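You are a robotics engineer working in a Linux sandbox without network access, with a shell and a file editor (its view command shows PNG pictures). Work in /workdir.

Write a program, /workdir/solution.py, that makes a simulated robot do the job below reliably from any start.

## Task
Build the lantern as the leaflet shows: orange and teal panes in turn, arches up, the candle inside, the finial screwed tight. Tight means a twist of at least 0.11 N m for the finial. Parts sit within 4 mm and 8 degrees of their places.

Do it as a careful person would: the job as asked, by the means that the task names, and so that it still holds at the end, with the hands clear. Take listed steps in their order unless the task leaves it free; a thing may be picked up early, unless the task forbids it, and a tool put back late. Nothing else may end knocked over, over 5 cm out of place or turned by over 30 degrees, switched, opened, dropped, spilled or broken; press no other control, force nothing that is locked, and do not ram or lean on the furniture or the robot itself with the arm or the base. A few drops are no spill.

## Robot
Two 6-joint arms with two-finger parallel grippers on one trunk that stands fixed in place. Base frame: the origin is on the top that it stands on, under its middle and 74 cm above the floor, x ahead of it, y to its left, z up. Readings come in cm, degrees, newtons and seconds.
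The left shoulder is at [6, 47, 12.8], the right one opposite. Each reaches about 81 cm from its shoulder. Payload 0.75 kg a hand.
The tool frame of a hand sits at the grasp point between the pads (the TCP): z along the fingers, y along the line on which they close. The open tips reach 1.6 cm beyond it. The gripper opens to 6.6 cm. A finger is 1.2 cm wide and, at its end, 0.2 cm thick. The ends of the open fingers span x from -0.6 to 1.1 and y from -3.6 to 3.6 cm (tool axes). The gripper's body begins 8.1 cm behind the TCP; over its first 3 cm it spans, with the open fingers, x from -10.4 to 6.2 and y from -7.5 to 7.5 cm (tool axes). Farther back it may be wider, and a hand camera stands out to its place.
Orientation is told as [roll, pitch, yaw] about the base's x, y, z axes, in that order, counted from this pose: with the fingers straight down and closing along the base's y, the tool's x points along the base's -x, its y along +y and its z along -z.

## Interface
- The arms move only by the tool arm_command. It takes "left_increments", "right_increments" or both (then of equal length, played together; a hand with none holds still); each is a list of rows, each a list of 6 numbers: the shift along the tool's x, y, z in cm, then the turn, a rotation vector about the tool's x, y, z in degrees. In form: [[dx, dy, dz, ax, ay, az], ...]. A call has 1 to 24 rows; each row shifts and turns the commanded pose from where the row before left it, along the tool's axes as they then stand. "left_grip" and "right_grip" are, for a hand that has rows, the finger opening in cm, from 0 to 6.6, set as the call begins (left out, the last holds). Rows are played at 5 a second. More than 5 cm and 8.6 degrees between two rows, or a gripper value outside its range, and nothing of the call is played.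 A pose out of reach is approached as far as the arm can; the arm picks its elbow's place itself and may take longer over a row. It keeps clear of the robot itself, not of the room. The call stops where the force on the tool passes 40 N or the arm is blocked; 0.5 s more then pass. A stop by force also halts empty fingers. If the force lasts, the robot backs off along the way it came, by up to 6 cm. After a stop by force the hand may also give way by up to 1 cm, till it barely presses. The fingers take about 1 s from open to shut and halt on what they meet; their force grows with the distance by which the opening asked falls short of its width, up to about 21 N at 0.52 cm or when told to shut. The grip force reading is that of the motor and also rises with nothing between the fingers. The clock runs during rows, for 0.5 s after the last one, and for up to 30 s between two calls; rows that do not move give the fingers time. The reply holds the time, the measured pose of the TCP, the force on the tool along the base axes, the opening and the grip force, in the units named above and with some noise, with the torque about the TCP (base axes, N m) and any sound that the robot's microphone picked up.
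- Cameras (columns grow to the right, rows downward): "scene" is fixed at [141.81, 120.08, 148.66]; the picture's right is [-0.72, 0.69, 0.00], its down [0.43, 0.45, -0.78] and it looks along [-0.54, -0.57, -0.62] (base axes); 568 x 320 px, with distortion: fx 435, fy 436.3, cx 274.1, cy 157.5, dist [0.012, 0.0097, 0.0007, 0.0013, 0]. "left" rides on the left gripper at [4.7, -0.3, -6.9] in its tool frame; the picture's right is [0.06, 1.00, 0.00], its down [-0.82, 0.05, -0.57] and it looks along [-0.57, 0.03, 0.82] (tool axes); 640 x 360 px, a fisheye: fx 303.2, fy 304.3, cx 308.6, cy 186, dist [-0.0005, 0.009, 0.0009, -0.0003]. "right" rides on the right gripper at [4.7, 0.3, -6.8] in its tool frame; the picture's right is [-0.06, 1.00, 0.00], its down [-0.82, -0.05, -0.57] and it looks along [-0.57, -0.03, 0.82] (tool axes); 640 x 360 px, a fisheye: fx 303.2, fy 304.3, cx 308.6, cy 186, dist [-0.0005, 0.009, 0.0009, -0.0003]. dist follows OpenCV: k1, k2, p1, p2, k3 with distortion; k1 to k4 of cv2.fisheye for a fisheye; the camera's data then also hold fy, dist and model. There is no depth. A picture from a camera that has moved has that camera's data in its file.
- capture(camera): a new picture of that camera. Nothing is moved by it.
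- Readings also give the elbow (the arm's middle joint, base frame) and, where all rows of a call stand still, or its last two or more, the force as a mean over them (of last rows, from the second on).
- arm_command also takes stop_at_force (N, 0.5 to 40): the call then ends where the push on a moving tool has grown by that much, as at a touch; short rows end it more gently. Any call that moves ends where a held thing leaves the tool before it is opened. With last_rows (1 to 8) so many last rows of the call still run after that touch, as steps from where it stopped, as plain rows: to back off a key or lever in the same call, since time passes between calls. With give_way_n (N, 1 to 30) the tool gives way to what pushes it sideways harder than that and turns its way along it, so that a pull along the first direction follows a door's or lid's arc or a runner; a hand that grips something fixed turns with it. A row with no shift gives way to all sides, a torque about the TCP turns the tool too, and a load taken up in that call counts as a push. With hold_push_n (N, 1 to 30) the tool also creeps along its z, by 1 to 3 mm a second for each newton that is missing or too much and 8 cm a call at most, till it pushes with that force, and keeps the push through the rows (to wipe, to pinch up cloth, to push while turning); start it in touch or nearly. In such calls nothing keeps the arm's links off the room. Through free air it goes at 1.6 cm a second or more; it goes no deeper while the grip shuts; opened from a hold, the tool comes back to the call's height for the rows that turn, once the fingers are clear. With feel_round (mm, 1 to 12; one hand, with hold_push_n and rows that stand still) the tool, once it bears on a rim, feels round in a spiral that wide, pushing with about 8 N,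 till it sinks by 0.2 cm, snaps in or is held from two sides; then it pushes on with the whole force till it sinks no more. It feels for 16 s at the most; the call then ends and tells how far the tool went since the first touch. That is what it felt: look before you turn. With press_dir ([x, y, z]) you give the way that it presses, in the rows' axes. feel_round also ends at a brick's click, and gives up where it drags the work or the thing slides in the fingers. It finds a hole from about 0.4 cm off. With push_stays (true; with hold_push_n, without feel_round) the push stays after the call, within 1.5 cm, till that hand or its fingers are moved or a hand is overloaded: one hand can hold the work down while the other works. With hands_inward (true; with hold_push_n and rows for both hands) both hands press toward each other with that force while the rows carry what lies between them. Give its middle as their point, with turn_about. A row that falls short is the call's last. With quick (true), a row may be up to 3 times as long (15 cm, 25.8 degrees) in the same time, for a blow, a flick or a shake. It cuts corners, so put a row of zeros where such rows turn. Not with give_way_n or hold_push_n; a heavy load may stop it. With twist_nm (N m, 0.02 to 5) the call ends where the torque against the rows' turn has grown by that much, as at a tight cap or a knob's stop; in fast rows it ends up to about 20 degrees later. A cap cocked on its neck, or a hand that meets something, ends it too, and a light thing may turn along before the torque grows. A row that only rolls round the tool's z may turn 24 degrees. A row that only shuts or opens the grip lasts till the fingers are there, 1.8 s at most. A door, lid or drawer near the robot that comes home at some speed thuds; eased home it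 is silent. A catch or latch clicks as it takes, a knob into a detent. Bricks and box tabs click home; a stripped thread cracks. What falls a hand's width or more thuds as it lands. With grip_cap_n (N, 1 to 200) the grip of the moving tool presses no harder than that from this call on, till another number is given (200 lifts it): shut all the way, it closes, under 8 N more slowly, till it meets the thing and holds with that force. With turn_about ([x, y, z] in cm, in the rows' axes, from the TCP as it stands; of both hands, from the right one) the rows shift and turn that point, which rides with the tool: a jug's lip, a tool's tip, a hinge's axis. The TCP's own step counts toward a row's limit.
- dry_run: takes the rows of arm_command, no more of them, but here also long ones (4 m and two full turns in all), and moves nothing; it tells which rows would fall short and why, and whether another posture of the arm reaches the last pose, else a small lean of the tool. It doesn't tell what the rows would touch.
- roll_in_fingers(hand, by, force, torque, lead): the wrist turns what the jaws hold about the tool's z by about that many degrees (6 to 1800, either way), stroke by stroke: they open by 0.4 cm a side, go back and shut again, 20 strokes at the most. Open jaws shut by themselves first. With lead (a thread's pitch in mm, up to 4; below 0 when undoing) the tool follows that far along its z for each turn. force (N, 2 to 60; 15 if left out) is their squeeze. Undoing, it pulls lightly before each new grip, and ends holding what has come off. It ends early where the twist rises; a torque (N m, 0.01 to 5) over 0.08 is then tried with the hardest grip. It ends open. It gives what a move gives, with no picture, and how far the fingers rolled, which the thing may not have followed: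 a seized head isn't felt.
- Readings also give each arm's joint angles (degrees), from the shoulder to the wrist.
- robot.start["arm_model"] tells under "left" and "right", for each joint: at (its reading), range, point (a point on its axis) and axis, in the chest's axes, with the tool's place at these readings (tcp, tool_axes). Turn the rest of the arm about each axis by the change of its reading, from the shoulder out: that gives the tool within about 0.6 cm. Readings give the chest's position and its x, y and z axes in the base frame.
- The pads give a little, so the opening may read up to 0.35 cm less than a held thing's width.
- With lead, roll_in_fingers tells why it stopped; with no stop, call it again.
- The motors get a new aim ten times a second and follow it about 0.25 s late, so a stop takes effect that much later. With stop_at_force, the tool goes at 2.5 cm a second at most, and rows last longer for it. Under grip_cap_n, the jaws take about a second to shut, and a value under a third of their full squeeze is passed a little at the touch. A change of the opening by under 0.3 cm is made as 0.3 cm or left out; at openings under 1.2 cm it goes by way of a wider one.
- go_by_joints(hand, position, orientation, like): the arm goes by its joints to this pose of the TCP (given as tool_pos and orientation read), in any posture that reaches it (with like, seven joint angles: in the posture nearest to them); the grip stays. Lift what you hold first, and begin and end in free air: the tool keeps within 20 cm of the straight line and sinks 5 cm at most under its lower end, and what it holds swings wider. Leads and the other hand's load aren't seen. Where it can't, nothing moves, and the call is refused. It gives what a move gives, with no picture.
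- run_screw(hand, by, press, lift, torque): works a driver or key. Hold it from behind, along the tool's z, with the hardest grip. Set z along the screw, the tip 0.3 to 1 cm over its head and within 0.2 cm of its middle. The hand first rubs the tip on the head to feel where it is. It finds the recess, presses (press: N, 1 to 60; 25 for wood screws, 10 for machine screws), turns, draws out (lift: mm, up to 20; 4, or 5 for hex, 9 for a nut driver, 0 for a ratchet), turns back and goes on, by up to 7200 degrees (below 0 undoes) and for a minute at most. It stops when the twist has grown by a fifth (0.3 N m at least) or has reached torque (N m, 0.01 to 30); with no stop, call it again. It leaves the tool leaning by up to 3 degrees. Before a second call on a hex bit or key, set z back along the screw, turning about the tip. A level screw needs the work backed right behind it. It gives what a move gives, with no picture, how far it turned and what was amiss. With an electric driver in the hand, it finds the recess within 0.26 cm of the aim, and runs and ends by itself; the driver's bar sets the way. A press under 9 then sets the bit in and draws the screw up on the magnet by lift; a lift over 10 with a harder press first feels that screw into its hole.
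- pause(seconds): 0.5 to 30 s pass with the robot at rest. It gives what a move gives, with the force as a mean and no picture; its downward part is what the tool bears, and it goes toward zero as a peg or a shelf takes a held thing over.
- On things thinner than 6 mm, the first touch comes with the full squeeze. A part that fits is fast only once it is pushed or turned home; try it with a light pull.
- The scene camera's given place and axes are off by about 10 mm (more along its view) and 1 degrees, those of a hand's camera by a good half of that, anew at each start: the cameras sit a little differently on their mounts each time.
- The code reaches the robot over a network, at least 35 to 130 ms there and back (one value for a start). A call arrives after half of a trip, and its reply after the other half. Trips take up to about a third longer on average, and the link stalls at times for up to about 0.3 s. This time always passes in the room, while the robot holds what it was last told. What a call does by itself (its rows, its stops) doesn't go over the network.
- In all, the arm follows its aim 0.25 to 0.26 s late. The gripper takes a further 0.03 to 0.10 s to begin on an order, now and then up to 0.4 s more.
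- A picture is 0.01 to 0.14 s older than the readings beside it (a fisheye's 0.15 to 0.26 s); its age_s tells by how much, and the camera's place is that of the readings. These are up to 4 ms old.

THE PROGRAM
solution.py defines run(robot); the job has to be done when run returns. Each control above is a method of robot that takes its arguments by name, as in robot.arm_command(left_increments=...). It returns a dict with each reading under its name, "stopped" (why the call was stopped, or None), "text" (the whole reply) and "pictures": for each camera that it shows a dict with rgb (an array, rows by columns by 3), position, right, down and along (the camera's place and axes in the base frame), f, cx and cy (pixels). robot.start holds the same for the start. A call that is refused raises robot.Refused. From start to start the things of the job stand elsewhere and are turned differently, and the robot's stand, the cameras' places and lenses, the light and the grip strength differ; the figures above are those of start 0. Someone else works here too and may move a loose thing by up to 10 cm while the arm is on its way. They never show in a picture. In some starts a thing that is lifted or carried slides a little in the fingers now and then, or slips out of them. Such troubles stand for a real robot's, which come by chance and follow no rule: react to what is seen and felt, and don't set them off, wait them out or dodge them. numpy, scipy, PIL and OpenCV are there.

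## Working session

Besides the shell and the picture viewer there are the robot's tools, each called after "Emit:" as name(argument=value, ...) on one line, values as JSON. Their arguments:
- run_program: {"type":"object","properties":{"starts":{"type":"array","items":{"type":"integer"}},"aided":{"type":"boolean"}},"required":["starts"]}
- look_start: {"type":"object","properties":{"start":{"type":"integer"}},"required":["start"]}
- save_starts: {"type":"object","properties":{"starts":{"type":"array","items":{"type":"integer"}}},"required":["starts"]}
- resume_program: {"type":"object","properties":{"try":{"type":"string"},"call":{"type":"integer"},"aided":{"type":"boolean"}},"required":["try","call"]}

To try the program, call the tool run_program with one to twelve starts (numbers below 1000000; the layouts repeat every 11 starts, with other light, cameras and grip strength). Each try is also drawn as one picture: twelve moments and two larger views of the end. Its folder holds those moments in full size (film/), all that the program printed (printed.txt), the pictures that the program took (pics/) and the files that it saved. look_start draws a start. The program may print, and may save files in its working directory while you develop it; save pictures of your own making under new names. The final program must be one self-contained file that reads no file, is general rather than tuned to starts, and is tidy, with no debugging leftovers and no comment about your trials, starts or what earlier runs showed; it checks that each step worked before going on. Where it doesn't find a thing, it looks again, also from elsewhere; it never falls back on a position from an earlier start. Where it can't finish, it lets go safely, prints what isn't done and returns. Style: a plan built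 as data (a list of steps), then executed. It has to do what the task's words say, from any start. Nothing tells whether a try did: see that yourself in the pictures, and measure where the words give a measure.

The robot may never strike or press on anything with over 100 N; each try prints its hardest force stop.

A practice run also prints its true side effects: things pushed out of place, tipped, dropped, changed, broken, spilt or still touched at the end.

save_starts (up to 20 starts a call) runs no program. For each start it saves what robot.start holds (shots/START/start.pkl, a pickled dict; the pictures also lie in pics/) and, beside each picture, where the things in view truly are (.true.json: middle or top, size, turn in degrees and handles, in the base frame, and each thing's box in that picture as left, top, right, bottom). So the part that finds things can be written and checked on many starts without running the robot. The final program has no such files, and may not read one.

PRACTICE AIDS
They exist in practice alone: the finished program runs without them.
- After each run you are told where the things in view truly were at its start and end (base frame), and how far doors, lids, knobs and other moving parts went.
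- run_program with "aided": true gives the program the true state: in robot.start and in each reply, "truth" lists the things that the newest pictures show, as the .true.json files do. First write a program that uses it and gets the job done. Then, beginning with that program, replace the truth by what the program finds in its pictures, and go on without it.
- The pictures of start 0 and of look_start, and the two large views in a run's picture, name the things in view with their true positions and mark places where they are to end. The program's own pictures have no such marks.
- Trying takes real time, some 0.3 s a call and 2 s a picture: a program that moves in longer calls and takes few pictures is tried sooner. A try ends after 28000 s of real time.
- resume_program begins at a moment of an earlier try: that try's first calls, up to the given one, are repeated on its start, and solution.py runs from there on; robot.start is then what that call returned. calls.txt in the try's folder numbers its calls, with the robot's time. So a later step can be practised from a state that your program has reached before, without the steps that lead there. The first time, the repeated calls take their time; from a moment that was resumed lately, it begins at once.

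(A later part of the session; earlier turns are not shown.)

```bash
cd /workdir && sed -n 290,540p src/h_builder.py
```

```text
    def fetch(self, thing, key, kind, seats, pitches=None):
        """Take a part. Gives the arm that holds it and the seat that suits the grasp."""
        for attempt in range(7):
            arm = self.arm_for(thing)
            grasp, seat = self.choose_grasp(arm, thing, key, kind, seats, pitches)
            above = shift(z=kind.hover)
            self.go(arm, above @ thing.pose_of(key) @ grasp, still=1, grip=kind.opening)
            view = self.look(arm)
            if not self.right_there(view, thing):
                continue
            part = self.see_part(view, thing, key, kind)
            twist = yaw_of(inverse(thing.pose_of(key)) @ part)
            if abs(twist) > 12:
                thing.parts[key] = kind.shape, thing.parts[key][1] @ turn(2, twist)
                continue
            if np.linalg.norm((above @ part @ grasp - arm.pose)[:2, 3]) > 0.3:
                arm.settle(above @ part @ grasp, across=0.15, along=0.6, tries=2)
            if arm.lower(part @ grasp, 0.1) and abs(arm.grip(0) - kind.width) < 0.4:
                note("  width", arm.width, to_vector(inverse(part @ grasp) @ arm.pose))
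                slack = to_vector(grasp @ inverse(arm.pose) @ part)
                held = inverse(grasp) @ from_vector(slack * ([1, 0, 1, 0, 1, 0] if kind.shape is PANE else 1))
                arm.load = Load(kind, held, thing, key, part)
                thing.remove(key)
                return arm, seat
            note("  MISSED", arm.width, to_vector(inverse(part @ grasp) @ arm.pose))
            self.let_go(arm, kind)
        raise Trouble("the %s could not be taken" % kind.name)

    def let_go(self, arm, kind):
        """Open the fingers and rise clear of the part."""
        arm.load = None
        arm.relax()
        arm.grip(kind.opening)
        arm.move(arm.raised(arm.pose, arm.pose[2, 3] + kind.hover), still=1)

    def put_back(self, arm):
        """Return the part in the hand to where it was taken from."""
        load = arm.load
        T = load.origin @ inverse(load.held)
        self.go(arm, shift(z=3) @ T)
        arm.settle(shift(z=2.1) @ T, load.held[:3, 3], tries=5)
        arm.move(T, pace=0.6, still=1)
        self.let_go(arm, load.kind)
        load.returned()

    def face(self, arm, target, worth, avoid=()):
        """Send an empty hand to the free place of most worth from which its camera sees a target from the side."""
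        points, obstacles, ways = hand_points(6.6), Obstacles([*self.solids(), *STANDS, *avoid]), []
        for bearing, distance, elevation in VIEWPOINTS * [-arm.sign, 1, 1]:
            eye = target + distance * polar(np.cos(np.radians(elevation)), bearing, np.sin(np.radians(elevation)))
            T = hand_pose(0, 0, 0, bearing + 180, elevation - 55)
            T = shift(*eye - (T @ arm.eye)[:3, 3]) @ T
            if awkwardness(arm, T, (0,), points, obstacles) < 2.5:
                ways.append((worth(eye) / distance, T))
        for _, T in sorted(ways, key=lambda way: -way[0]):
            if arm.gets_to(T, self.clearance(arm)):
                arm.travel(T, self.clearance(arm), still=1, grip=6.6)
                arm.watching = None
                note("  watch", round(_ * 100, 2), T[:3, 3].round(), len(ways))
                return
        raise Trouble("there is no side view of the lantern")

    def watch(self, arm, seat):
        """Send the other hand to where it has a good side view of the part over its seat."""
        load, hand = arm.load, self.hovering(arm, seat)
        way = arm.route(hand, self.clearance(arm)) + arm.route(self.rest(arm), self.tallest + 2, self.carrying(arm, seat, 0))
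        blockers = self.solids() + moved_solids(hand, finger_shape(arm.width).solids)
        part = apply(hand @ load.held, load.kind.shape.lines[::5, :3])
        target = apply(self.base.pose, [*seat[:2, 3] / 2, np.clip(seat[2, 3] + load.kind.depth, 8, 17)])
        self.face(self.other(arm), target,
                  lambda eye: (1 - hidden(part, eye, blockers).mean()) * min(abs(unit(eye - target) @ hand[:3, 1]), 0.7),
                  [moved_solids(arm.pose_at(q), [HAND_HULL], 2.5)[0] for q in way])

    def anchor(self, view, blockers, guess=None, yaw=0):
        """Place a view so that it shows the lantern where the bench has it. Gives the lantern as it was seen."""
        shape, blockers = self.base.shape(), self.solids(self.base, grow=0.1) + blockers
        sigma, offsets = [1, 1, 0.5, 0.5, 0.5, 2], changes((1.2, 0.15), (1.2, 0.15), (0.6, 0.15), yaw=(yaw, 3))
        fit = fit_pose([view], shape, self.base.pose if guess is None else guess, sigma, blockers, prior=self.base.pose)
        if guess is None or fit.share < 0.6:
            fit = max(fit, search_pose([view], shape, self.base.pose, offsets, sigma, blockers, keep=1), key=Fit.merit)
        note("  anchor", round(fit.share, 2), fit.count, to_vector(inverse(self.base.pose) @ fit.pose))
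        view.locate(self.base.pose @ inverse(fit.pose))
        return fit

    def both_views(self, arm, kind, part):
        """A picture by the working hand, which sets the lantern's pose, and one by the watching hand.

        Gives none if the lantern is not where it was. A part at the given pose hides some of it.
        """
        other, own, blockers = self.other(arm), self.look(arm), moved_solids(part, kind.shape.solids, 0.2)
        seen = kind is ROOF_KIND or self.sight(own, self.base, blockers)
        side, before = self.look(other), other.watching
        fit = self.anchor(side, blockers + moved_solids(np.eye(4), own.fingers, 0.1), before)
        other.watching = fit.pose
        unmoved = before is not None and np.linalg.norm((fit.pose - before)[:2, 3]) < 0.2
        return [own, side] if (seen or unmoved) and fit.share > SEEN else []

    def see_load(self, arm):
        """Measure the lantern and the part in the hand, which may have slid or swung between the pads.

        Gives the share of the part's edges that were found.
        """
        load = arm.load
        views = self.both_views(arm, load.kind, arm.pose @ load.held)
        if not views:
            return 0.0
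        pivot = PADS @ turn(1, np.degrees(np.arctan2(load.held[0, 2], load.held[2, 2])))
        shape, T = Shape().add(load.kind.shape, inverse(pivot) @ load.held), arm.pose @ pivot
        blockers, sigma = self.solids() + views[0].fingers, [0.3, 0.05, 0.3, 0.5, 2, 1 if load.kind.shape is PANE else 3]
        near = fit_pose(views, shape, T, sigma, blockers)
        fit = max(near, search_pose(views, shape, T, SLIDES, sigma, blockers), key=lambda f: f.merit() * (1.06 if f is near else 1))
        note("  held", round(fit.share, 2), fit.count, to_vector(inverse(T) @ fit.pose), "near %.2f" % near.share)
        vdebug(views, shape, T, fit, blockers)
        if fit.share > SEEN:
            load.held = inverse(arm.pose) @ fit.pose @ inverse(pivot) @ load.held
        return fit.share

    def offset(self, arm, seat):
        """How far the part in the hand is from its seat."""
        return to_vector(inverse(self.base.pose @ seat) @ arm.pose @ arm.load.held)

    def carrying(self, arm, seat, height):
        """The pose of the hand that has its part this high over a seat."""
        return self.base.pose @ seat @ shift(z=height) @ inverse(arm.load.held)

    def hovering(self, arm, seat, higher=0.0):
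        T = self.carrying(arm, seat, arm.load.kind.depth + HOVER)
        return arm.raised(T, T[2, 3] + 0.6 + higher)

    def line_up(self, arm, seat, nudge, first):
        """Bring the part just over the mouth of its seat, by sight."""
        load, depth = arm.load, arm.load.kind.depth
        for attempt in range(3):
            if first or attempt:
                self.watch(arm, seat)
                arm.travel(self.hovering(arm, seat, load.kind.slide), self.clearance(arm), still=1)
                if load.kind.slide and self.see_load(arm) > SEEN:
                    arm.move(self.hovering(arm, seat), pace=1.2, still=1)
            if self.see_load(arm) > SEEN:
                break
            self.seek(self.base)
            if not self.base.parts:
                raise Trouble("the base has to be set anew")
        else:
            raise Trouble("the lantern or the %s is not to be seen" % load.kind.name)
        note("  hover", self.offset(arm, seat))
        arm.settle(self.carrying(arm, seat @ shift(*nudge), depth + 0.35), load.held[:3, 3], 0.055, 0.25, 5)
        note("  settled", self.offset(arm, seat))

    def sink(self, arm, seat, height):
        """Lower the part gently towards a height over its seat; tells whether it got about there."""
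        for extra in (0.0, 0.45):
            arm.move(self.carrying(arm, seat, height - extra), pace=0.5 + 0.2 * abs(self.offset(arm, seat)[2] - height), learn=0)
            note("  sink", round(height, 2), self.offset(arm, seat), arm.reply["stopped"] or "")
            if self.offset(arm, seat)[2] < height + 0.25:
                return True
        return False

    def height_left(self, arm, seat):
        """Look from the side at how high over its seat the highest point of the part's foot is."""
        if self.see_load(arm) < SEEN - 0.1:
            return np.inf
        miss = self.offset(arm, seat)
        note("  left", miss)
        return miss[2] + arm.load.kind.foot * np.radians(np.hypot(*miss[3:5]))

    def insert(self, arm, seat):
        """Put the part in the hand into its seat: try the mouth lightly, and go on only if it enters."""
        depth = arm.load.kind.depth
        for count, nudge in enumerate(NUDGES):
            self.line_up(arm, seat, nudge, count == 0)
            aim = seat @ shift(*nudge)
            if self.sink(arm, aim, depth - 0.6) and self.height_left(arm, seat) < depth - 0.2:
                all(self.sink(arm, aim, height) for height in np.linspace(depth - 0.6, 0, int(depth / 3) + 2)[1:])
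                if self.height_left(arm, seat) < 0.45 + 0.1 * depth:
                    return
            arm.move(self.hovering(arm, seat), pace=1.2, still=1)
        raise Trouble("the %s does not go into its place" % arm.load.kind.name)

    def sits(self, views, kind, seat):
        """Tell whether these views show a part on a seat."""
        T, blockers = self.base.pose @ seat, self.solids(grow=0.03) + views[0].fingers
        fit = search_pose(views, kind.shape, T, changes(z=(1.5, 0.1)), [0.1, 0.1, 0.3, 1, 1, 3], blockers)
        miss = to_vector(inverse(T) @ fit.pose)
        note("  check", round(fit.share, 2), fit.count, miss)
        vdebug(views, kind.shape, T, fit, blockers)
        return fit.share > 0.5 and fit.count > 35 and np.abs(miss[:3]).max() < 0.4

    def side_view(self, arm, shape, T, bearing):
        """A picture from about that bearing which shows much of a shape at the pose T, and the lantern."""
        target = (apply(T, shape.lines[:, :3].mean(0)) + apply(self.base.pose, [0, 0, 8])) / 2
        wanted, blockers = polar(0.94, -bearing * arm.sign, 0.34), self.solids()

        def worth(eye):
            shown = ~hidden(apply(T, shape.edges(apply(inverse(T), eye))[:, :3]), eye, blockers)
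            return shown.sum() * (2 - np.linalg.norm(unit(eye - target) - wanted)) ** 2

        self.make_way(arm)
        self.face(arm, target, worth, moved_solids(T, shape.solids))
        return self.look(arm)

    def check(self, arm, kind, seat):
        """Tell whether a part that was let go sits on its seat; in doubt, look from more places."""
        part = self.base.pose @ seat
        views = self.both_views(arm, kind, part)
        if views and (self.sits(views, kind, seat) or self.sits(views[1:], kind, seat)):
            return True
        for bearing, arm in product((40, 110), self.arms):
            view = self.side_view(arm, kind.shape, part, bearing)
            if self.anchor(view, moved_solids(part, kind.shape.solids, 0.2)).share > SEEN and self.sits([view], kind, seat):
                return True
        return False

    def add(self, thing, key, kind, name, seats):
        """Take a part, put it on one of the seats of the lantern and check it."""
        if self.fallen.parts:
            thing, key, kind = self.fallen, 0, FALLEN[kind.name][0]
        arm, release = self.fetch(thing, key, kind, [seat @ shift(z=kind.drop) for seat in seats])
        load, seat = arm.load, release @ shift(z=-kind.drop)
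        with suppress(Dropped):
            self.insert(arm, release)
        self.let_go(arm, kind)
        if not self.check(arm, kind, seat):
            raise Dropped(load)
        self.base.parts[name] = kind.shape, seat
        self.park(arm)

    def shown_by(self, views, load):
        """Tell whether some views show a dropped part: in its holder, or standing or lying on the table."""
        shape = load.kind.shape
        if load.key is None:
            return self.locate(load.thing, views)
        if load.thing is not self.fallen and confirm(views, shape, load.origin, 120, self.solids(grow=0.05), 0.5)[0] > 0.65:
            load.returned()
            return True
        for way in FALLEN[load.kind.name][1]:
            self.fallen.pose, self.fallen.parts = None, {0: (shape, way)}
            if self.locate(self.fallen, views):
                return True
        self.fallen.parts = {}
        return False

    def track_down(self, load):
        for lookouts in LOOKOUTS:
            for arm in self.arms if load.origin[1, 3] > 0 else self.arms[::-1]:
                if self.shown_by(self.look_round(arm, lookouts), load):
                    return
        raise Trouble("the %s is not seen in its place, nor where it can be taken from" % load.kind.name)
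```

```bash
cd /workdir && cat src/b_arm.py src/g_things.py
```

```text
# ----------------------------------------------------------------------------
# The arms
# ----------------------------------------------------------------------------

UPPER_ARM, FOREARM, WRIST, REACH = (5.96, 30.0), 30.0, 19.97, 59.8
FINGERTIP = shift(0.25, 0.0, 1.6)          # the middle of the fingertips in the tool frame
JOINT_PLAY = np.array([0.12, 0.6, 0.4, 0.2, 0.25, 0.15])   # lag of each joint behind its aim
JOINT_LOW = np.array([-170, -100, 14, -170, -100, -171])
JOINT_HIGH = np.array([170, 68, 174, 170, 123, 171])
BEARING = 20.0                             # N; more than the joints' friction shows in free air
LEAST_ROOM, MOST_ROOM = 10.0, 23.0         # for the upper arm to lean out sideways


class Arm:
    """One arm. Poses are those of the fingertips, corrected by the calibration."""

    def __init__(self, robot, side):
        self.robot, self.side = robot, side
        self.sign = 1 if side == "right" else -1
        chest = np.array(robot.start["chest position"])
        self.shoulder = chest + robot.start["arm_model"][side]["point"][1]
        self.room = LEAST_ROOM
        self.load = None                   # the part in the hand
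        self.watching = None               # while it watches the other hand: the lantern's pose as it sees it
        self.errors = np.zeros(15)         # joint offsets, sag, turn of the camera's mount
        self.take(robot.start)
        self.aim = self.q.copy()
        picture = robot.start["pictures"][side]
        eye = shift(*picture["position"])
        eye[:3, :3] = Rotation.from_matrix(np.c_[picture["right"], picture["down"], picture["along"]]).as_matrix()
        self.eye = inverse(self.pose) @ eye   # the camera, seen from the fingertips

    def forward(self, q):
        s = self.sign
        return (shift(*self.shoulder) @ turn(2, s * q[0]) @ turn(1, q[1])
                @ shift(UPPER_ARM[0], 0, UPPER_ARM[1]) @ turn(1, q[2]) @ shift(z=FOREARM)
                @ turn(2, s * q[3]) @ turn(1, q[4]) @ turn(2, s * q[5]) @ shift(z=WRIST))

    def backward(self, T):
        """Joint angles for a tool pose as the motors read it; None if out of reach."""
        w = T[:3, 3] - WRIST * T[:3, 2] - self.shoulder
        a, b, d = np.hypot(*UPPER_ARM), FOREARM, np.linalg.norm(w)
        if not 8 < d < a + b:
            return None
        bend = np.degrees(np.arctan2(*UPPER_ARM))
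        waist = np.degrees(np.arctan2(w[1], w[0]))
        elbow = np.degrees(np.arccos((d * d - a * a - b * b) / (2 * a * b))) + bend
        lift = np.degrees(np.arctan2(np.hypot(w[0], w[1]), w[2])
                          - np.arccos((d * d + a * a - b * b) / (2 * a * d))) - bend
        M = (turn(2, waist) @ turn(1, lift + elbow))[:3, :3].T @ T[:3, :3]
        roll, pitch, spin = np.degrees([np.arctan2(M[1, 2], M[0, 2]), np.arccos(np.clip(M[2, 2], -1, 1)),
                                        np.arctan2(M[2, 1], -M[2, 0])])
        s = self.sign
        return np.array([s * waist, lift, elbow, s * roll, pitch, s * spin])

    def true_joints(self, q, errors):
        upper, fore, hand = np.sin(np.radians([q[1] + 11, q[1] + q[2], q[1] + q[2] + q[4]]))
        sag = errors[6:9] * [(upper + fore) / 2, fore, hand]
        return q + errors[:6] + [0, sag[0], sag[1], 0, sag[2], 0]

    def pose_at(self, q, errors=None):
        e = self.errors if errors is None else errors
        return self.forward(self.true_joints(q, e)) @ FINGERTIP @ from_vector(e[9:])

    def joints_for(self, T):
        """Joint readings that put the fingertips at T; None if out of reach."""
        true = self.backward(T @ inverse(FINGERTIP @ from_vector(self.errors[9:])))
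        if true is None:
            return None
        q = true
        for _ in range(2):
            q = q + true - self.true_joints(q, self.errors)
        return q if np.all(q > JOINT_LOW) and np.all(q < JOINT_HIGH) and self.lean(q) < self.room else None

    @staticmethod
    def lean(q):
        """How far the top of the upper arm stands out sideways behind the shoulder."""
        waist, lift = np.radians(q[:2])
        return -UPPER_ARM[1] * np.sin(lift) * np.sin(waist) + 3.5 * abs(np.cos(waist))

    @property
    def pose(self):
        return self.pose_at(self.q)

    def take(self, reply):
        """Take in the readings of a reply."""
        T = shift(*reply[self.side + "_tool_pos"])
        T[:3, :3] = Rotation.from_euler("xyz", reply[self.side + "_orientation"], degrees=True).as_matrix()
        told = np.delete(reply[self.side + "_joint angles"], 2)
        finer = self.backward(T @ DOWN)
        self.q = told if finer is None else told + np.clip(wrap(finer - told), -0.06, 0.06)
        self.width = reply[self.side + "_gripper_width"]
        self.reply = reply

    def row(self, start, end):
        return to_vector(inverse(self.forward(start)) @ self.forward(end)).tolist()

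    def play(self, aims, grip=None, **options):
        """Send joint aims as rows, cut to the length that a row may have."""
        rows, last = [], self.aim
        for aim in aims:
            step = self.row(last, aim)
            n = int(max(np.linalg.norm(step[:3]) / 4.5, np.linalg.norm(step[3:]) / 7.8)) + 1
            for q in np.linspace(last, aim, n + 1)[1:]:
                rows.append((self.row(last, q), q))
                last = q
        if grip is not None:
            options[self.side + "_grip"] = float(grip)
        for k in range(0, len(rows), 24):
            part = rows[k:k + 24]
            self.take(self.robot.arm_command(**{self.side + "_increments": [r for r, _ in part]}, **options))
            self.aim = part[-1][1]
            stopped = self.reply["stopped"] or np.abs(self.aim - self.q).max() > 12
            if stopped:
                self.aim = self.q.copy()
            if self.load and self.width < self.load.kind.width / 3:
                load, self.load = self.load, None
                raise Dropped(load)
            if stopped:
                return False
        return True

    def need(self, T):
        q = self.joints_for(T)
        if q is None:
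            raise Trouble("a place is out of the %s arm's reach" % self.side)
        return q

    def follow(self, path, learn=0.0, still=0, **options):
        """Follow a path of joint angles, leading each joint by its lag.

        With learn, that share of the error at the end corrects the aim (in free air only).
        """
        aims, last, lead = [], self.q, np.zeros(6)
        for q in path:
            lead = np.clip(lead + q - last, -JOINT_PLAY, JOINT_PLAY)
            aims.append(q + lead)
            last = q
        done = self.play(aims + aims[-1:] * still, **options)
        if done and learn:
            miss = last - self.q
            small = np.clip(miss, -JOINT_PLAY - 0.3, JOINT_PLAY + 0.3)
            self.aim = self.aim - learn * small - 0.9 * (miss - small)
        return done

    def line(self, T, start=None, pace=3.0, height=None):
        """Joint angles along the straight line to T; with a height, along an arc as near that height as can be."""
        A = self.pose if start is None else start
        first, last = self.q if start is None else self.need(A), self.need(T)
        way, swing = T[:3, 3] - A[:3, 3], np.abs(last - first)[[0, 3, 4, 5]].max()
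        widening = 0.2 * np.linalg.norm(way) + 0.06 * swing   # of the gap to the mast, from an end that is close to it

        def joints_at(share):
            between = first + share * (last - first)
            P, point = self.pose_at(between), A[:3, 3] + share * way
            if height is None:
                P[:3, 3] = point
            else:
                gaps = mast_gap(A) + share * widening, mast_gap(T) + (1 - share) * widening
                P = self.raised(clear_of_mast(P, min(MAST_GAP, *gaps)), max(height, point[2]))
            q = self.joints_for(P)
            return between if q is None else q

        def up_to(a, qa, b, qb):
            if b - a < 0.02 or np.linalg.norm((self.forward(qa) - self.forward(qb))[:3, 3]) < 1.7 * pace:
                return [qb]
            middle = joints_at((a + b) / 2)
            return up_to(a, qa, (a + b) / 2, middle) + up_to((a + b) / 2, middle, b, qb)

        n = int(max(np.linalg.norm(way) / pace, swing / (2.2 * pace))) + 1
        shares = (1 - np.cos(np.linspace(0, np.pi, n + 1 + (n > 1)))) / 2
        joints = [first, *map(joints_at, shares[1:-1]), last]
        return [q for stretch in zip(shares, joints, shares[1:], joints[1:]) for q in up_to(*stretch)]

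    def raised(self, T, height):
        """The pose T at that height, or as high as the arm gets there."""
        wrist = apply(T, [0, 0, -WRIST - FINGERTIP[2, 3]]) - self.shoulder
        top = min(height - T[2, 3], np.sqrt(max(REACH ** 2 - wrist[0] ** 2 - wrist[1] ** 2, 0)) - wrist[2])
        for rise in np.arange(top, min(top, 0) - 0.1, -0.5):
            if self.joints_for(shift(z=rise) @ T) is not None:
                return shift(z=rise) @ T
        return T

    def move(self, T, pace=3.0, learn=0.3, **options):
        return self.follow(self.line(T, pace=pace), learn, **options)

    def ascent(self, T, height):
        """The poses from T up to a height; at the end of its reach the arm has to draw in to get there."""
        top = max(T, self.raised(T, height), key=lambda P: P[2, 3])
        inward = (self.shoulder - top[:3, 3]) * [1, 1, 0]
        if top[2, 3] > height - 0.5 or np.linalg.norm(inward) < 40:
            return [T, top]
        inner = self.raised(clear_of_mast(shift(*7 * unit(inward)) @ top), height)
        return [T, top] + [inner] * (self.joints_for(inner) is not None)

    def route(self, T, height, start=None):
        """Straight up to a height, across, and straight down to T."""
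        out, back = self.ascent(self.pose if start is None else start, height), self.ascent(T, height)[::-1]
        if len(out) == len(back) == 3 and np.linalg.norm((T - out[0])[:3, 3]) < 7:
            out, back = out[:2], back[1:]
        stops, path = out + back, []
        for A, B in zip(stops, stops[1:]):
            if np.abs(B - A).max() > 0.05 or B is stops[-1]:
                vertical = np.abs(B - A)[:2].max() < 0.01
                path += self.line(B, A if path else start, height=None if vertical else height)
        return path

    def travel(self, T, height, **options):
        if not self.follow(self.route(T, height), 0.3, **options):
            raise Blocked("the %s arm was stopped on its way" % self.side)

    def gets_to(self, T, height):
        """Ask the robot whether its own body is in the way of a pose."""
        route = self.route(T, height)
        aims = [self.aim] + route[::-(len(route) // 20 + 1)][::-1]
        rows = [self.row(a, b) for a, b in zip(aims, aims[1:])]
        short = re.search(r"short: row([^(]*)", self.robot.dry_run(**{self.side + "_increments": rows})["text"])
        return not short or str(len(rows)) not in re.findall(r"\d+", short.group(1))

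    def settle(self, T, point=(0, 0, 0), across=0.06, along=0.2, tries=8):
        """Move till a point that rides with the hand is where pose T has it; tells whether nothing was met."""
        for _ in range(tries):
            free = self.move(T) and self.reply[self.side + "_wrist_force"][2] < BEARING
            miss = apply(self.pose, point) - apply(T, point)
            if not free or np.hypot(*miss[:2]) < across and abs(miss[2]) < along:
                break
        return free

    def lower(self, T, across, tries=3):
        """Lower the open hand to a grasp; tells whether it got there without meeting anything."""
        return (self.move(shift(z=0.6) @ T, pace=1.5, stop_at_force=BEARING)
                and self.settle(T, across=across, tries=tries))

    def spin(self, angle, pace=7.5, **options):
        """Turn the last joint alone to an angle."""
        goal = self.sign * angle
        steps = np.linspace(self.aim[5], goal, int(abs(goal - self.aim[5]) / pace) + 2)[1:]
        return self.play([np.r_[self.aim[:5], a] for a in steps], **options)

    @property
    def angle(self):
        """The aim of the last joint, counted clockwise as seen from the wrist."""
        return self.sign * self.aim[5]

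    @property
    def twist(self):
        """The torque that opposes a clockwise turn of a hand that points down."""
        return self.reply[self.side + "_torque"][2]

    def relax(self):
        """Stop pushing: aim at where the arm stands."""
        self.play([self.q])

    def grip(self, width, **options):
        self.play([self.aim], grip=width, **options)
        return self.width


# ----------------------------------------------------------------------------
# The things on the table, and how a hand keeps clear of them
# ----------------------------------------------------------------------------


class Thing:
    """A thing that stands on the table, with the parts that stand in it."""

    def __init__(self, name, body, symmetry, parts=(), pose=None):
        self.name, self.body, self.symmetry, self.pose = name, body, symmetry, pose
        self.parts = dict(parts)           # key: (shape, seat)

    def shape(self):
        whole = Shape().add(self.body)
        for shape, seat in self.parts.values():
            whole.add(shape, seat)
        return whole

    def pose_of(self, key):
        """The pose of one of its parts, or its own."""
        return self.pose if key is None else self.pose @ self.parts[key][1]

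    def remove(self, key):
        if key is None:
            self.pose = None
        else:
            del self.parts[key]

    def restore(self, key, shape, pose):
        if key is None:
            self.pose = pose
        else:
            self.parts[key] = shape, inverse(self.pose) @ pose

    def top(self):
        return self.shape().lines[:, 2].max(initial=0)

    def solids(self, grow=0.0, body=True, without=()):
        own = [(self.body, np.eye(4))] * body + [part for key, part in self.parts.items() if key not in without]
        return [] if self.pose is None else [s for shape, seat in own
                                             for s in moved_solids(self.pose @ seat, shape.solids, grow)]


def hand_points(width):
    """Points on the outside of the fingers and on the underside of the gripper's body."""
    depth = np.arange(0.0, 9.7, 1.2)
    across = width / 2 + 0.2 + 0.51 * depth + 2.0 * (depth > 4.6)
    fingers = [np.c_[x * (0.55 + 0.36 * depth), y * np.minimum(across, 7.5), -depth] for x in (-1, 0, 1) for y in (-1, 1)]
    body = grid(np.linspace(-10.6, 6, 9), np.linspace(-7.5, 7.5, 9), [-9.7])
    return np.vstack(fingers + [body[(np.abs(body[:, 0]) < 3) | (np.abs(body[:, 1]) < 4)]])


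class Obstacles:
    def __init__(self, solids):
        self.planes = np.vstack(solids)
        self.starts = np.cumsum([0] + [len(s) for s in solids[:-1]])

    def gaps(self, points):
        """How far each point is from the nearest solid."""
        return np.concatenate([np.maximum.reduceat(some @ self.planes[:, :3].T - self.planes[:, 3], self.starts, 1).min(1)
                               for some in np.array_split(points, len(points) // 500 + 1)])


HAND_HULL = faces(hand_points(6.6), hand_points(6.6) - [0, 0, 8])
MAST_GAP = 1.5


def mast_gap(T):
    """How far a hand at T is from the mast."""
    axis = grid([0.0], [0.0], np.arange(10, 50, 2))
    return Obstacles([HAND_HULL]).gaps(apply(inverse(T), axis)).min() - MAST_RADIUS


def clear_of_mast(T, gap=MAST_GAP):
    """The hand's pose T, shifted away from the mast if it comes too near."""
    while mast_gap(T) < gap:
        T = shift(*0.3 * unit(T[:2, 3])) @ T
    return T


def level(T):
    return upright(T[0, 3], T[1, 3], 0, yaw_of(T))


def from_above(T):
    """Whether the fingers of a hand at T point downward and close level."""
    return T[2, 2] < -0.6 and abs(T[2, 1]) < 0.135


def awkwardness(arm, T, heights, points, obstacles):
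    """How unfit the pose T is for the arm, when the hand has to rise from it by these heights."""
    cost = 0.0
    for height in heights:
        q = arm.joints_for(shift(z=height) @ T)
        if q is None or arm.lean(q) > arm.room - 0.7 or q[2] < 24 or q[4] > JOINT_HIGH[4] - 6:
            return np.inf
        cost = max(cost, (q[5] / 110) ** 2 + (max(abs(q[5]) - 150, 0) / 6) ** 2 + (max(50 - q[2], 0) / 12) ** 2)
    gaps = np.min([obstacles.gaps(apply(T, points) + [0, 0, height]) for height in (0, 2, 4)], 0)
    if gaps.min() < -0.3:
        return np.inf
    return cost + 4 * np.sum(np.sort(np.maximum(1.2 - gaps, 0))[-3:] ** 2) + 40 * (gaps.min() < 0)
```

```bash
cd /workdir && cat src/d_parts.py src/e_view.py src/g_tz_find.py
```

```text
# ----------------------------------------------------------------------------
# The parts of the kit
# ----------------------------------------------------------------------------

SOCKET_RADIUS, SOCKET_TOP = 6.5, 2.6
POST_HEIGHT, PEG, PANE_HEIGHT, COLLAR_TOP = 12.7, 1.8, 10.8, 7.41


def base_shape():
    sixth = Shape().cone(1.35, 0.9, 1.35, SOCKET_TOP, rims=(False, False), sides=False)
    sixth.draw(arc(1.35, SOCKET_TOP, -100, 100, 0.35),
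               outline(polar(0.82, np.array([180, 300, 60]), SOCKET_TOP), 0.35, 0.3))
    wall = Shape().prism(rectangle(0.46, 3.25, 0.9), rectangle(0.46, 3.25, SOCKET_TOP), rims=(False, False), ribs=False)
    wall.draw(*[segment([x, -1.8, SOCKET_TOP], [x, 1.8, SOCKET_TOP]) for x in (-0.46, 0.46)])
    shape = Shape().prism(hexagon(9, 0), hexagon(9, 0.6), 0.55)
    for k in range(6):
        shape.add(sixth, turn(2, 60 * k) @ shift(SOCKET_RADIUS))
        shape.add(wall, turn(2, 60 * k + 30) @ shift(SOCKET_RADIUS * np.cos(np.pi / 6)))
    return shape.cone(2.41, 0.6, 2.41, 2.27, 0.5, (False, True), False).draw(arc(1.99, 2.27, step=0.5))


def post_shape():
    third = Shape().draw(arc(0.875, POST_HEIGHT, 16, 104, 0.22), arc(0.88, PEG, 16, 104, 0.15),
                         segment([0.335, -0.2, POST_HEIGHT], [0.335, 0.2, POST_HEIGHT], 0.13, 0.08))
    for y in (-0.2, 0.2):
        third.draw(segment([0.335, y, POST_HEIGHT], [0.875, y, POST_HEIGHT], 0.13, 0.1),
                   segment([0.875, y, PEG], [0.875, y, POST_HEIGHT], 0.7, 0.4))
    shape = Shape().cone(0.88, PEG, 0.88, POST_HEIGHT, 0.5, (False, False))
    shape.prism(*[polar(0.645, np.array([180, 300, 60]), z) for z in (0.1, PEG)], 0.25, (True, False))
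    for k in range(3):
        shape.add(third, turn(2, 120 * k))
    return shape


def candle_shape():
    shape = Shape().cone(1.9, 0.1, 1.9, 5.3, 0.3, (True, False)).cone(1.9, 5.3, 1.87, 5.48, 0.3, (False, True), False)
    return shape.cone(0.13, 5.8, 0.46, 6.62, 0.2, (False, False)).cone(0.46, 6.62, 0.06, 7.75, 0.2, (False, False))


def box_shape(x, y, z, step=0.5):
    return Shape().prism(rectangle(x / 2, y / 2, 0), rectangle(x / 2, y / 2, z), step)


def pane_shape():
    half = np.array([[1.81, 0, 0.84], [1.81, 0, 7.4], [1.55, 0, 8.35], [1.0, 0, 8.98], [0.42, 0, 9.45], [0, 0, 10.1]])
    shape, window = box_shape(5.63, 0.27, PANE_HEIGHT, 0.35), outline(np.vstack([half, half[-2::-1] * [-1, 1, 1]]), 0.3)
    shape.prints = [(turn(2, side) @ shift(y=0.135), window) for side in (0, 180)]
    return shape


def roof_shape():
    shape = Shape().prism(hexagon(8, 0), hexagon(8.5, 1.43), ribs=False)
    shape.solids.append(faces(hexagon(8.5, 1.43), hexagon(5.31, 2.48)))
    shape.prism(hexagon(5.31, 2.48), hexagon(4.5, 3.97))
    shape.prism(hexagon(4.5, 3.97), hexagon(1.4, 5.67), rims=(False, False))
    return shape.cone(1.5, 5.4, 1.5, COLLAR_TOP, 0.3, (False, True)).cone(0.3, COLLAR_TOP, 0.3, 8.1, 0.2, (False, True))


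def finial_shape():
    shape = Shape().cone(1.35, 0, 1.35, 1.35, 0.2).cone(1.35, 1.35, 0.7, 1.68, rims=(False, False), sides=False)
    return shape.cone(0.7, 1.68, 0.965, 2.46, 0.2, (False, False)).cone(0.965, 2.46, 0.07, 3.8, 0.2, (True, False))


BASE, POST, CANDLE, ROOF, FINIAL = base_shape(), post_shape(), candle_shape(), roof_shape(), finial_shape()
MAST_RADIUS = 2.3
MAST = Shape().cone(5.5, 0, 5.5, 3).cone(4, 3, 4, 10).cone(MAST_RADIUS, 10, MAST_RADIUS, 70)
# Where the leaflet may stand, leaning away: ahead of the work, or behind the mast
STANDS = [faces(grid([x, 70 * way], [-45, 45], [0]), grid([x + 20 * way, 70 * way], [-45, 45], [28]))
          for x, way in ((34, 1), (-6, -1))]
PANE, BLOCK, RACK = pane_shape(), box_shape(9.6, 15, 2.4), box_shape(7, 21.2, 2.1)
BLOCK_SEATS = [shift(x, y, 0.7) for x in (-2.5, 2.5) for y in (-5, 0, 5)]
RACK_SEATS = [shift(0, y, 0.5) for y in np.arange(-9, 10, 3.6)]
SOCKETS = [turn(2, 60 * k) @ shift(SOCKET_RADIUS, 0, 0.9) for k in range(6)]
SLOTS = [turn(2, 60 * k + 30) @ shift(SOCKET_RADIUS * np.cos(np.pi / 6), 0, SOCKET_TOP) @ turn(2, 90) for k in range(6)]


# ----------------------------------------------------------------------------
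# Pictures of the hand cameras, and fitting shapes to them
# ----------------------------------------------------------------------------


def sample(image, uv):
    uv = np.asarray(uv, np.float32)
    flat = uv.reshape(-1, 2)
    padded = np.vstack([flat, np.zeros((-len(flat) % 1024, 2), np.float32)]).reshape(-1, 1024, 2)
    out = cv2.remap(image, padded, None, cv2.INTER_LINEAR, borderMode=cv2.BORDER_REPLICATE)
    return out.reshape((-1,) + image.shape[2:])[:len(flat)].reshape(uv.shape[:-1] + image.shape[2:])


class Fit:
    """A fitted pose, the share of its edges that were found, and how well they pin it."""

    def __init__(self, pose, share, count, information):
        self.pose, self.share, self.count, self.information = pose, share, count, information

    def merit(self):
        return self.share * self.count


class View:
    def __init__(self, picture, arm):
        self.rgb, self.arm, self.q, self.width = picture["rgb"], arm, arm.q.copy(), arm.width
        self.focal = np.array([picture["f"], picture["fy"]])
        self.centre = np.array([picture["cx"], picture["cy"]])
        self.dist = np.array(picture["dist"], float)
        self.size = np.array(self.rgb.shape[1::-1])
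        self.image = cv2.GaussianBlur(12 * np.sqrt(self.rgb.astype(np.float32) + 4), (0, 0), 0.7)
        self.fields = {}
        self.locate()

    def locate(self, correction=np.eye(4)):
        """Place the camera by the arm's calibration."""
        self.hand = correction @ self.arm.pose_at(self.q)
        self.camera = self.hand @ self.arm.eye
        self.eye = self.camera[:3, 3]
        self.fingers = moved_solids(self.hand, finger_shape(self.width).solids, 0.1)

    def project(self, points):
        c = (np.asarray(points, float) - self.eye) @ self.camera[:3, :3]
        r = np.hypot(c[..., 0], c[..., 1]) + 1e-12
        t = np.arctan2(r, c[..., 2])
        bent = t * np.polyval(np.r_[self.dist[::-1], 1], t * t)
        return self.centre + self.focal * c[..., :2] * (bent / r)[..., None]

    def inside(self, uv, border=4):
        return (np.all((uv > border) & (uv < self.size - border), -1)
                & (np.linalg.norm((uv - self.centre) / self.focal, axis=-1) < 1.02))

    def shows(self, points, blockers=()):
        return self.inside(self.project(points)) & ~hidden(points, self.eye, self.fingers + list(blockers))

    def colours(self, points):
        """The colours at these points, with the table as white."""
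        smooth = cv2.GaussianBlur(self.rgb.astype(np.float32), (0, 0), 1.0)
        around = grid(span(20, 1.5), span(20, 1.5), [0.0]) + [*self.eye[:2], 0]
        table = sample(smooth, self.project(around[self.shows(around)])) + 1
        table = table[table.min(1) >= np.median(table.min(1))]
        return sample(smooth, self.project(points)) / np.median(table, 0)

    def visible(self, shape, T, blockers):
        edges = shape.edges(apply(inverse(T), self.eye))
        return edges[self.shows(apply(T, edges[:, :3]), blockers)]

    def crossing(self, edges):
        """Where edges lie in the picture, and the directions along and across them."""
        uv = self.project(edges[:, :3])
        along = unit(self.project(edges[:, :3] + 0.01 * edges[:, 3:]) - uv)
        return uv, along, along[:, ::-1] * [-1, 1]

    def find_edges(self, edges, reach):
        """The nearest clear edge of the picture across each given one, within reach pixels."""
        uv, along, across = self.crossing(edges)
        s = span(reach + 1, 0.5)
        line = uv[:, None] + s[:, None] * across[:, None]
        profile = sum(sample(self.image, line + k * along[:, None]) for k in (-1, 0, 1)) / 3
        slope = np.linalg.norm(profile[:, 2:] - profile[:, :-2], axis=2) / np.sqrt(3)
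        s, middle = s[2:-2], slope[:, 1:-1]
        peaks = (middle >= slope[:, :-2]) & (middle >= slope[:, 2:]) & (middle > 2.0)
        merit = peaks * np.minimum(middle, 10) * np.exp(-(s / reach) ** 2)
        i, k = merit.argmax(1), np.arange(len(edges))
        a, b, c = slope[k, i], slope[k, i + 1], slope[k, i + 2]
        offset = s[i] + np.clip(0.25 * (a - c) / np.minimum(a - 2 * b + c, -1e-6), -0.25, 0.25)
        return uv + offset[:, None] * across, across, merit.max(1) > 0

    def misses(self, T, edges, found, across, ok):
        """How far (pixels) the found edges are from those of the pose T, and how a change of T moves these."""
        points = apply(T, edges[:, :3])
        uv = self.project(points)
        pull = np.stack([np.sum((self.project(points + 0.01 * T[:3, k]) - uv) * across, 1) / 0.01 for k in range(3)], 1)
        return np.sum((found - uv) * across, 1), np.hstack([pull, np.radians(np.cross(edges[:, :3], pull))]), ok

    def edge_field(self, blur):
        """For each pixel the direction (as a doubled angle) of the edges near it."""
        if blur not in self.fields:
            gx, gy = (cv2.Sobel(self.image, cv2.CV_32F, 1 - k, k, scale=1 / 8) for k in (0, 1))
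            xx, yy, xy = (gx * gx).mean(2), (gy * gy).mean(2), (gx * gy).mean(2)
            self.fields[blur] = cv2.GaussianBlur(np.dstack([xx - yy, 2 * xy]) / (xx + yy + 9)[..., None], (0, 0), blur)
        return self.fields[blur]

    def sweep(self, shape, T, offsets, blockers=(), blur=1.5, points=160):
        """Rate many small changes of a pose (rows of 6) by the edges under the shape."""
        edges = self.visible(shape, T, blockers)
        if len(edges) < 8:
            return np.zeros(len(offsets))
        edges = edges[::max(1, len(edges) // points)]
        across = self.crossing(moved_edges(T, edges))[2]
        doubled = np.c_[across[:, 0] ** 2 - across[:, 1] ** 2, 2 * across[:, 0] * across[:, 1]]
        ratings = []
        for some in np.array_split(offsets, len(offsets) // 400 + 1):
            turns = Rotation.from_rotvec(some[:, 3:], degrees=True).as_matrix()
            places = apply(T, edges[:, :3] @ turns.transpose(0, 2, 1) + some[:, None, :3])
            ratings.append(np.sum(sample(self.edge_field(blur), self.project(places)) * doubled, 2).mean(1))
        return np.concatenate(ratings)


def fit_pose(views, shape, T, sigma, blockers=(), reaches=(5, 3, 2, 2), prior=None):
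    """Fit a shape's pose; sigma tells how far (cm, degrees, in its frame) it may be from the prior."""
    prior = T if prior is None else prior
    stiffness = np.diag(1 / np.maximum(np.asarray(sigma, float), 1e-4) ** 2)
    for reach in reaches:
        shown = [(view, view.visible(shape, T, blockers)) for view in views]
        matches = [(view, edges, *view.find_edges(moved_edges(T, edges), reach)) for view, edges in shown if len(edges) >= 8]
        if not matches:
            return Fit(prior, 0.0, 0, np.zeros((6, 6)))
        for _ in range(3):
            miss, J, ok = map(np.concatenate, zip(*[view.misses(T, *match) for view, *match in matches]))
            weight = ok / (1 + (miss / (0.25 * reach)) ** 2) / (0.5 * reach) ** 2
            information = J.T @ (J * weight[:, None])
            away = to_vector(inverse(prior) @ T)
            T = T @ from_vector(np.linalg.solve(information + stiffness, J.T @ (weight * miss) - stiffness @ away))
    good = ok & (np.abs(miss) < 0.9)
    return Fit(T, good.mean(), int(good.sum()), information)


def search_pose(views, shape, T, offsets, sigma, blockers=(), blur=1.5, keep=2):
    """Sweep, then fit from the best few places."""
    rating, fits = sum(view.sweep(shape, T, offsets, blockers, blur) for view in views), []
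    steps = np.array([np.diff(np.unique(c)).min() if np.ptp(c) else 1 for c in offsets.T])
    for _ in range(min(keep, len(offsets))):
        best = offsets[rating.argmax()]
        fits.append(fit_pose(views, shape, T @ from_vector(best), sigma, blockers))
        rating[np.all(np.abs(offsets - best) < 2.5 * steps, 1)] = -np.inf
    return max(fits, key=Fit.merit)


def changes(x=(0, 1), y=(0, 1), z=(0, 1), roll=(0, 1), pitch=(0, 1), yaw=(0, 1)):
    """All combinations of changes of a pose, each given as (half range, step)."""
    return grid(*[span(*r) for r in (x, y, z, roll, pitch, yaw)])


# ----------------------------------------------------------------------------
# Finding things on the table
# ----------------------------------------------------------------------------

CELL = 0.4


def colour_chart(views, points):
    """How surely every view that shows a point sees something coloured there (0 to 1)."""
    chart = np.full(len(points), np.nan)
    for view in views:
        seen = view.shows(points, MAST.solids) & (unit(view.eye - points)[:, 2] > 0.6)
        if seen.any():
            c = view.colours(points[seen])
            chart[seen] = np.fmin(chart[seen], np.clip((np.ptp(c, axis=1) / (c.max(1) + 0.1) - 0.1) / 0.12, 0, 1))
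    return np.nan_to_num(chart, nan=0.4)


def peaks(rating, apart, count):
    """The indices of the best cells of a chart that lie some cells apart."""
    rating, out = rating.copy(), []
    for _ in range(count):
        i, j = np.unravel_index(rating.argmax(), rating.shape)
        out.append((i, j))
        rating[max(i - apart, 0):i + apart + 1, max(j - apart, 0):j + apart + 1] = -np.inf
    return out


def by_colour(views, shape, symmetry, xs, ys, free):
    """Likely poses of a coloured thing, from its footprint."""
    chart = colour_chart(views, grid(xs, ys, [0.5])).reshape(len(xs), len(ys)).astype(np.float32)
    cells = span(np.hypot(*shape.lines[:, :2].T).max() + 2.5, CELL)
    yaws, ratings = np.arange(0, max(symmetry, 1), 4.0), []
    for yaw in yaws:
        gaps = Obstacles(moved_solids(turn(2, yaw), shape.solids)).gaps(grid(cells, cells, [0.15]))
        inner, rim = gaps < 0, (gaps > 0.5) & (gaps < 2)
        mask = (inner / inner.sum() - 0.8 * rim / rim.sum()).reshape(len(cells), -1).astype(np.float32)
        ratings.append(cv2.filter2D(chart, -1, mask, borderType=cv2.BORDER_REPLICATE))
    best, rating = np.argmax(ratings, 0), np.where(free, np.max(ratings, 0), -1)
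    return [upright(xs[i], ys[j], 0, yaws[best[i, j]]) for i, j in peaks(rating, 5, 5)
            if rating[i, j] > max(0.3, rating.max() - 0.25)]


def by_outline(views, shape, xs, ys, free, blockers):
    """Likely places of a small round thing, from its outline in each view."""
    ratings = np.zeros((len(views), *free.shape))
    for i, j in grid(np.arange(0, len(xs), 12), np.arange(0, len(ys), 12)):
        tile = np.s_[i:i + 12, j:j + 12]
        places = grid(xs[tile[0]], ys[tile[1]], [0.0])
        middle = places.mean(0)
        for view, rating in zip(views, ratings) if free[tile].any() else ():
            seen = view.shows(places + [0, 0, 2], blockers) & (unit(view.eye - places)[:, 2] > 0.6)
            if seen.mean() > 0.3:
                found = view.sweep(shape, shift(*middle), np.c_[places - middle, 0 * places], blur=1.5, points=60)
                rating[tile] = (seen * found).reshape(rating[tile].shape)
    rating = np.linalg.norm([cv2.dilate(r, np.ones((5, 5))) + 0.1 * r for r in ratings], 4, axis=0)
    return [upright(xs[i], ys[j]) for i, j in peaks(np.where(free, rating, -1), 6, 5)]


def confirm(views, shape, T, symmetry, blockers, within=1.5):
    """Fit a guess in the views that show it best. Gives the share of edges found, and the sightings."""
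    def worth(view):
        return len(view.visible(shape, T, blockers)) / np.linalg.norm(view.eye - T[:3, 3])

    ranked = sorted(views, key=worth, reverse=True)[:3]
    offsets = changes((within, 0.25), (within, 0.25), yaw=(8 * bool(symmetry), 2))
    sigma = [1, 1, 0.3, 0.7, 0.7, 3 if symmetry else 0]
    fits = [(view, search_pose([view], shape, T, offsets, sigma, blockers, 2.0))
            for view in ranked if worth(view) > 0.5 * worth(ranked[0])]
    return (np.mean([fit.share for _, fit in fits]) if fits else 0.0), fits


def find(thing, views, low, high, others):
    """Search a stretch of the table for a thing. Gives the share of its edges found, and the sightings."""
    xs, ys = (np.arange(a, b, CELL) for a, b in zip(low, high))
    free = (Obstacles(others).gaps(grid(xs, ys, [0.5])) > 1).reshape(len(xs), len(ys))
    if thing.symmetry:
        guesses = by_colour(views, thing.shape(), min(thing.symmetry, 180), xs, ys, free)
        if thing.pose is not None:         # of turns that look alike, the one that it had
            turns = [yaw_of(inverse(T) @ thing.pose) for T in guesses]
            guesses = [T @ turn(2, a - wrap(a, min(thing.symmetry, 180))) for T, a in zip(guesses, turns)]
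        guesses += [T @ turn(2, 180) for T in guesses if thing.symmetry > 180]
    else:
        guesses = by_outline(views, thing.body, xs, ys, free, others)
    results = [confirm(views, thing.shape(), T, thing.symmetry, others) for T in guesses]
    vnote("  find", thing.name, [(round(float(s), 2), T[:2, 3].round(1).tolist()) for (s, _), T in zip(results, guesses)])
    return max(results, key=lambda r: r[0], default=(0.0, []))


def room_beside(arm, views):
    """How far the upper arm may lean out: a wall may stand where the table ends."""
    ends, out = [], np.arange(48, 72, 0.25)
    for view in views:
        lines = np.stack([grid([x], -arm.sign * out, [0.0]) for x in np.arange(18, 33)])
        lines = lines[[view.shows(line[:64]).all() for line in lines]]
        if len(lines) >= 5:
            c = np.log(view.colours(lines) + 0.05)
            step = np.median(np.linalg.norm(c[:, 4:] - c[:, :-4], axis=2), 0)
            if step.max() > 0.2:
                ends.append(out[2:-2][np.argmax(step > max(0.2, 0.4 * step.max()))])
    if -arm.sign * arm.robot.start["pictures"]["scene"]["position"][1] > abs(arm.shoulder[1]) + MOST_ROOM:
        return MOST_ROOM                   # the scene camera looks in from that side
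    return np.clip(np.median(ends) - abs(arm.shoulder[1]) - 0.5, LEAST_ROOM, 15.0) if ends else LEAST_ROOM


def tints(views, rack):
    """How much more teal than orange each pane in the rack looks."""
    seen = {key: [] for key in rack.parts}
    glass = grid(span(1.5, 0.3), [0.0], np.arange(2, 9, 0.4))
    for view in views:
        fit = search_pose([view], rack.shape(), rack.pose, changes((2, 0.25), (2, 0.25)), [1, 1, 0.5, 1, 1, 2], blur=2.0)
        placed = Thing(rack.name, rack.body, rack.symmetry, rack.parts, fit.pose)
        for key, (_, seat) in rack.parts.items() if fit.share > 0.55 else ():
            points = apply(fit.pose @ seat, glass)
            facing = np.abs(unit(view.eye - points) @ fit.pose[:3, 1]) > 0.2
            points = points[facing & view.shows(points, placed.solids(0.1, without=[key]))]
            if len(points):
                c = view.colours(points)
                seen[key] += list((c[:, 2] - c[:, 0]) / (c.sum(1) + 0.05))
    return {key: np.percentile(values, 70) for key, values in seen.items() if len(values) > 20}
```

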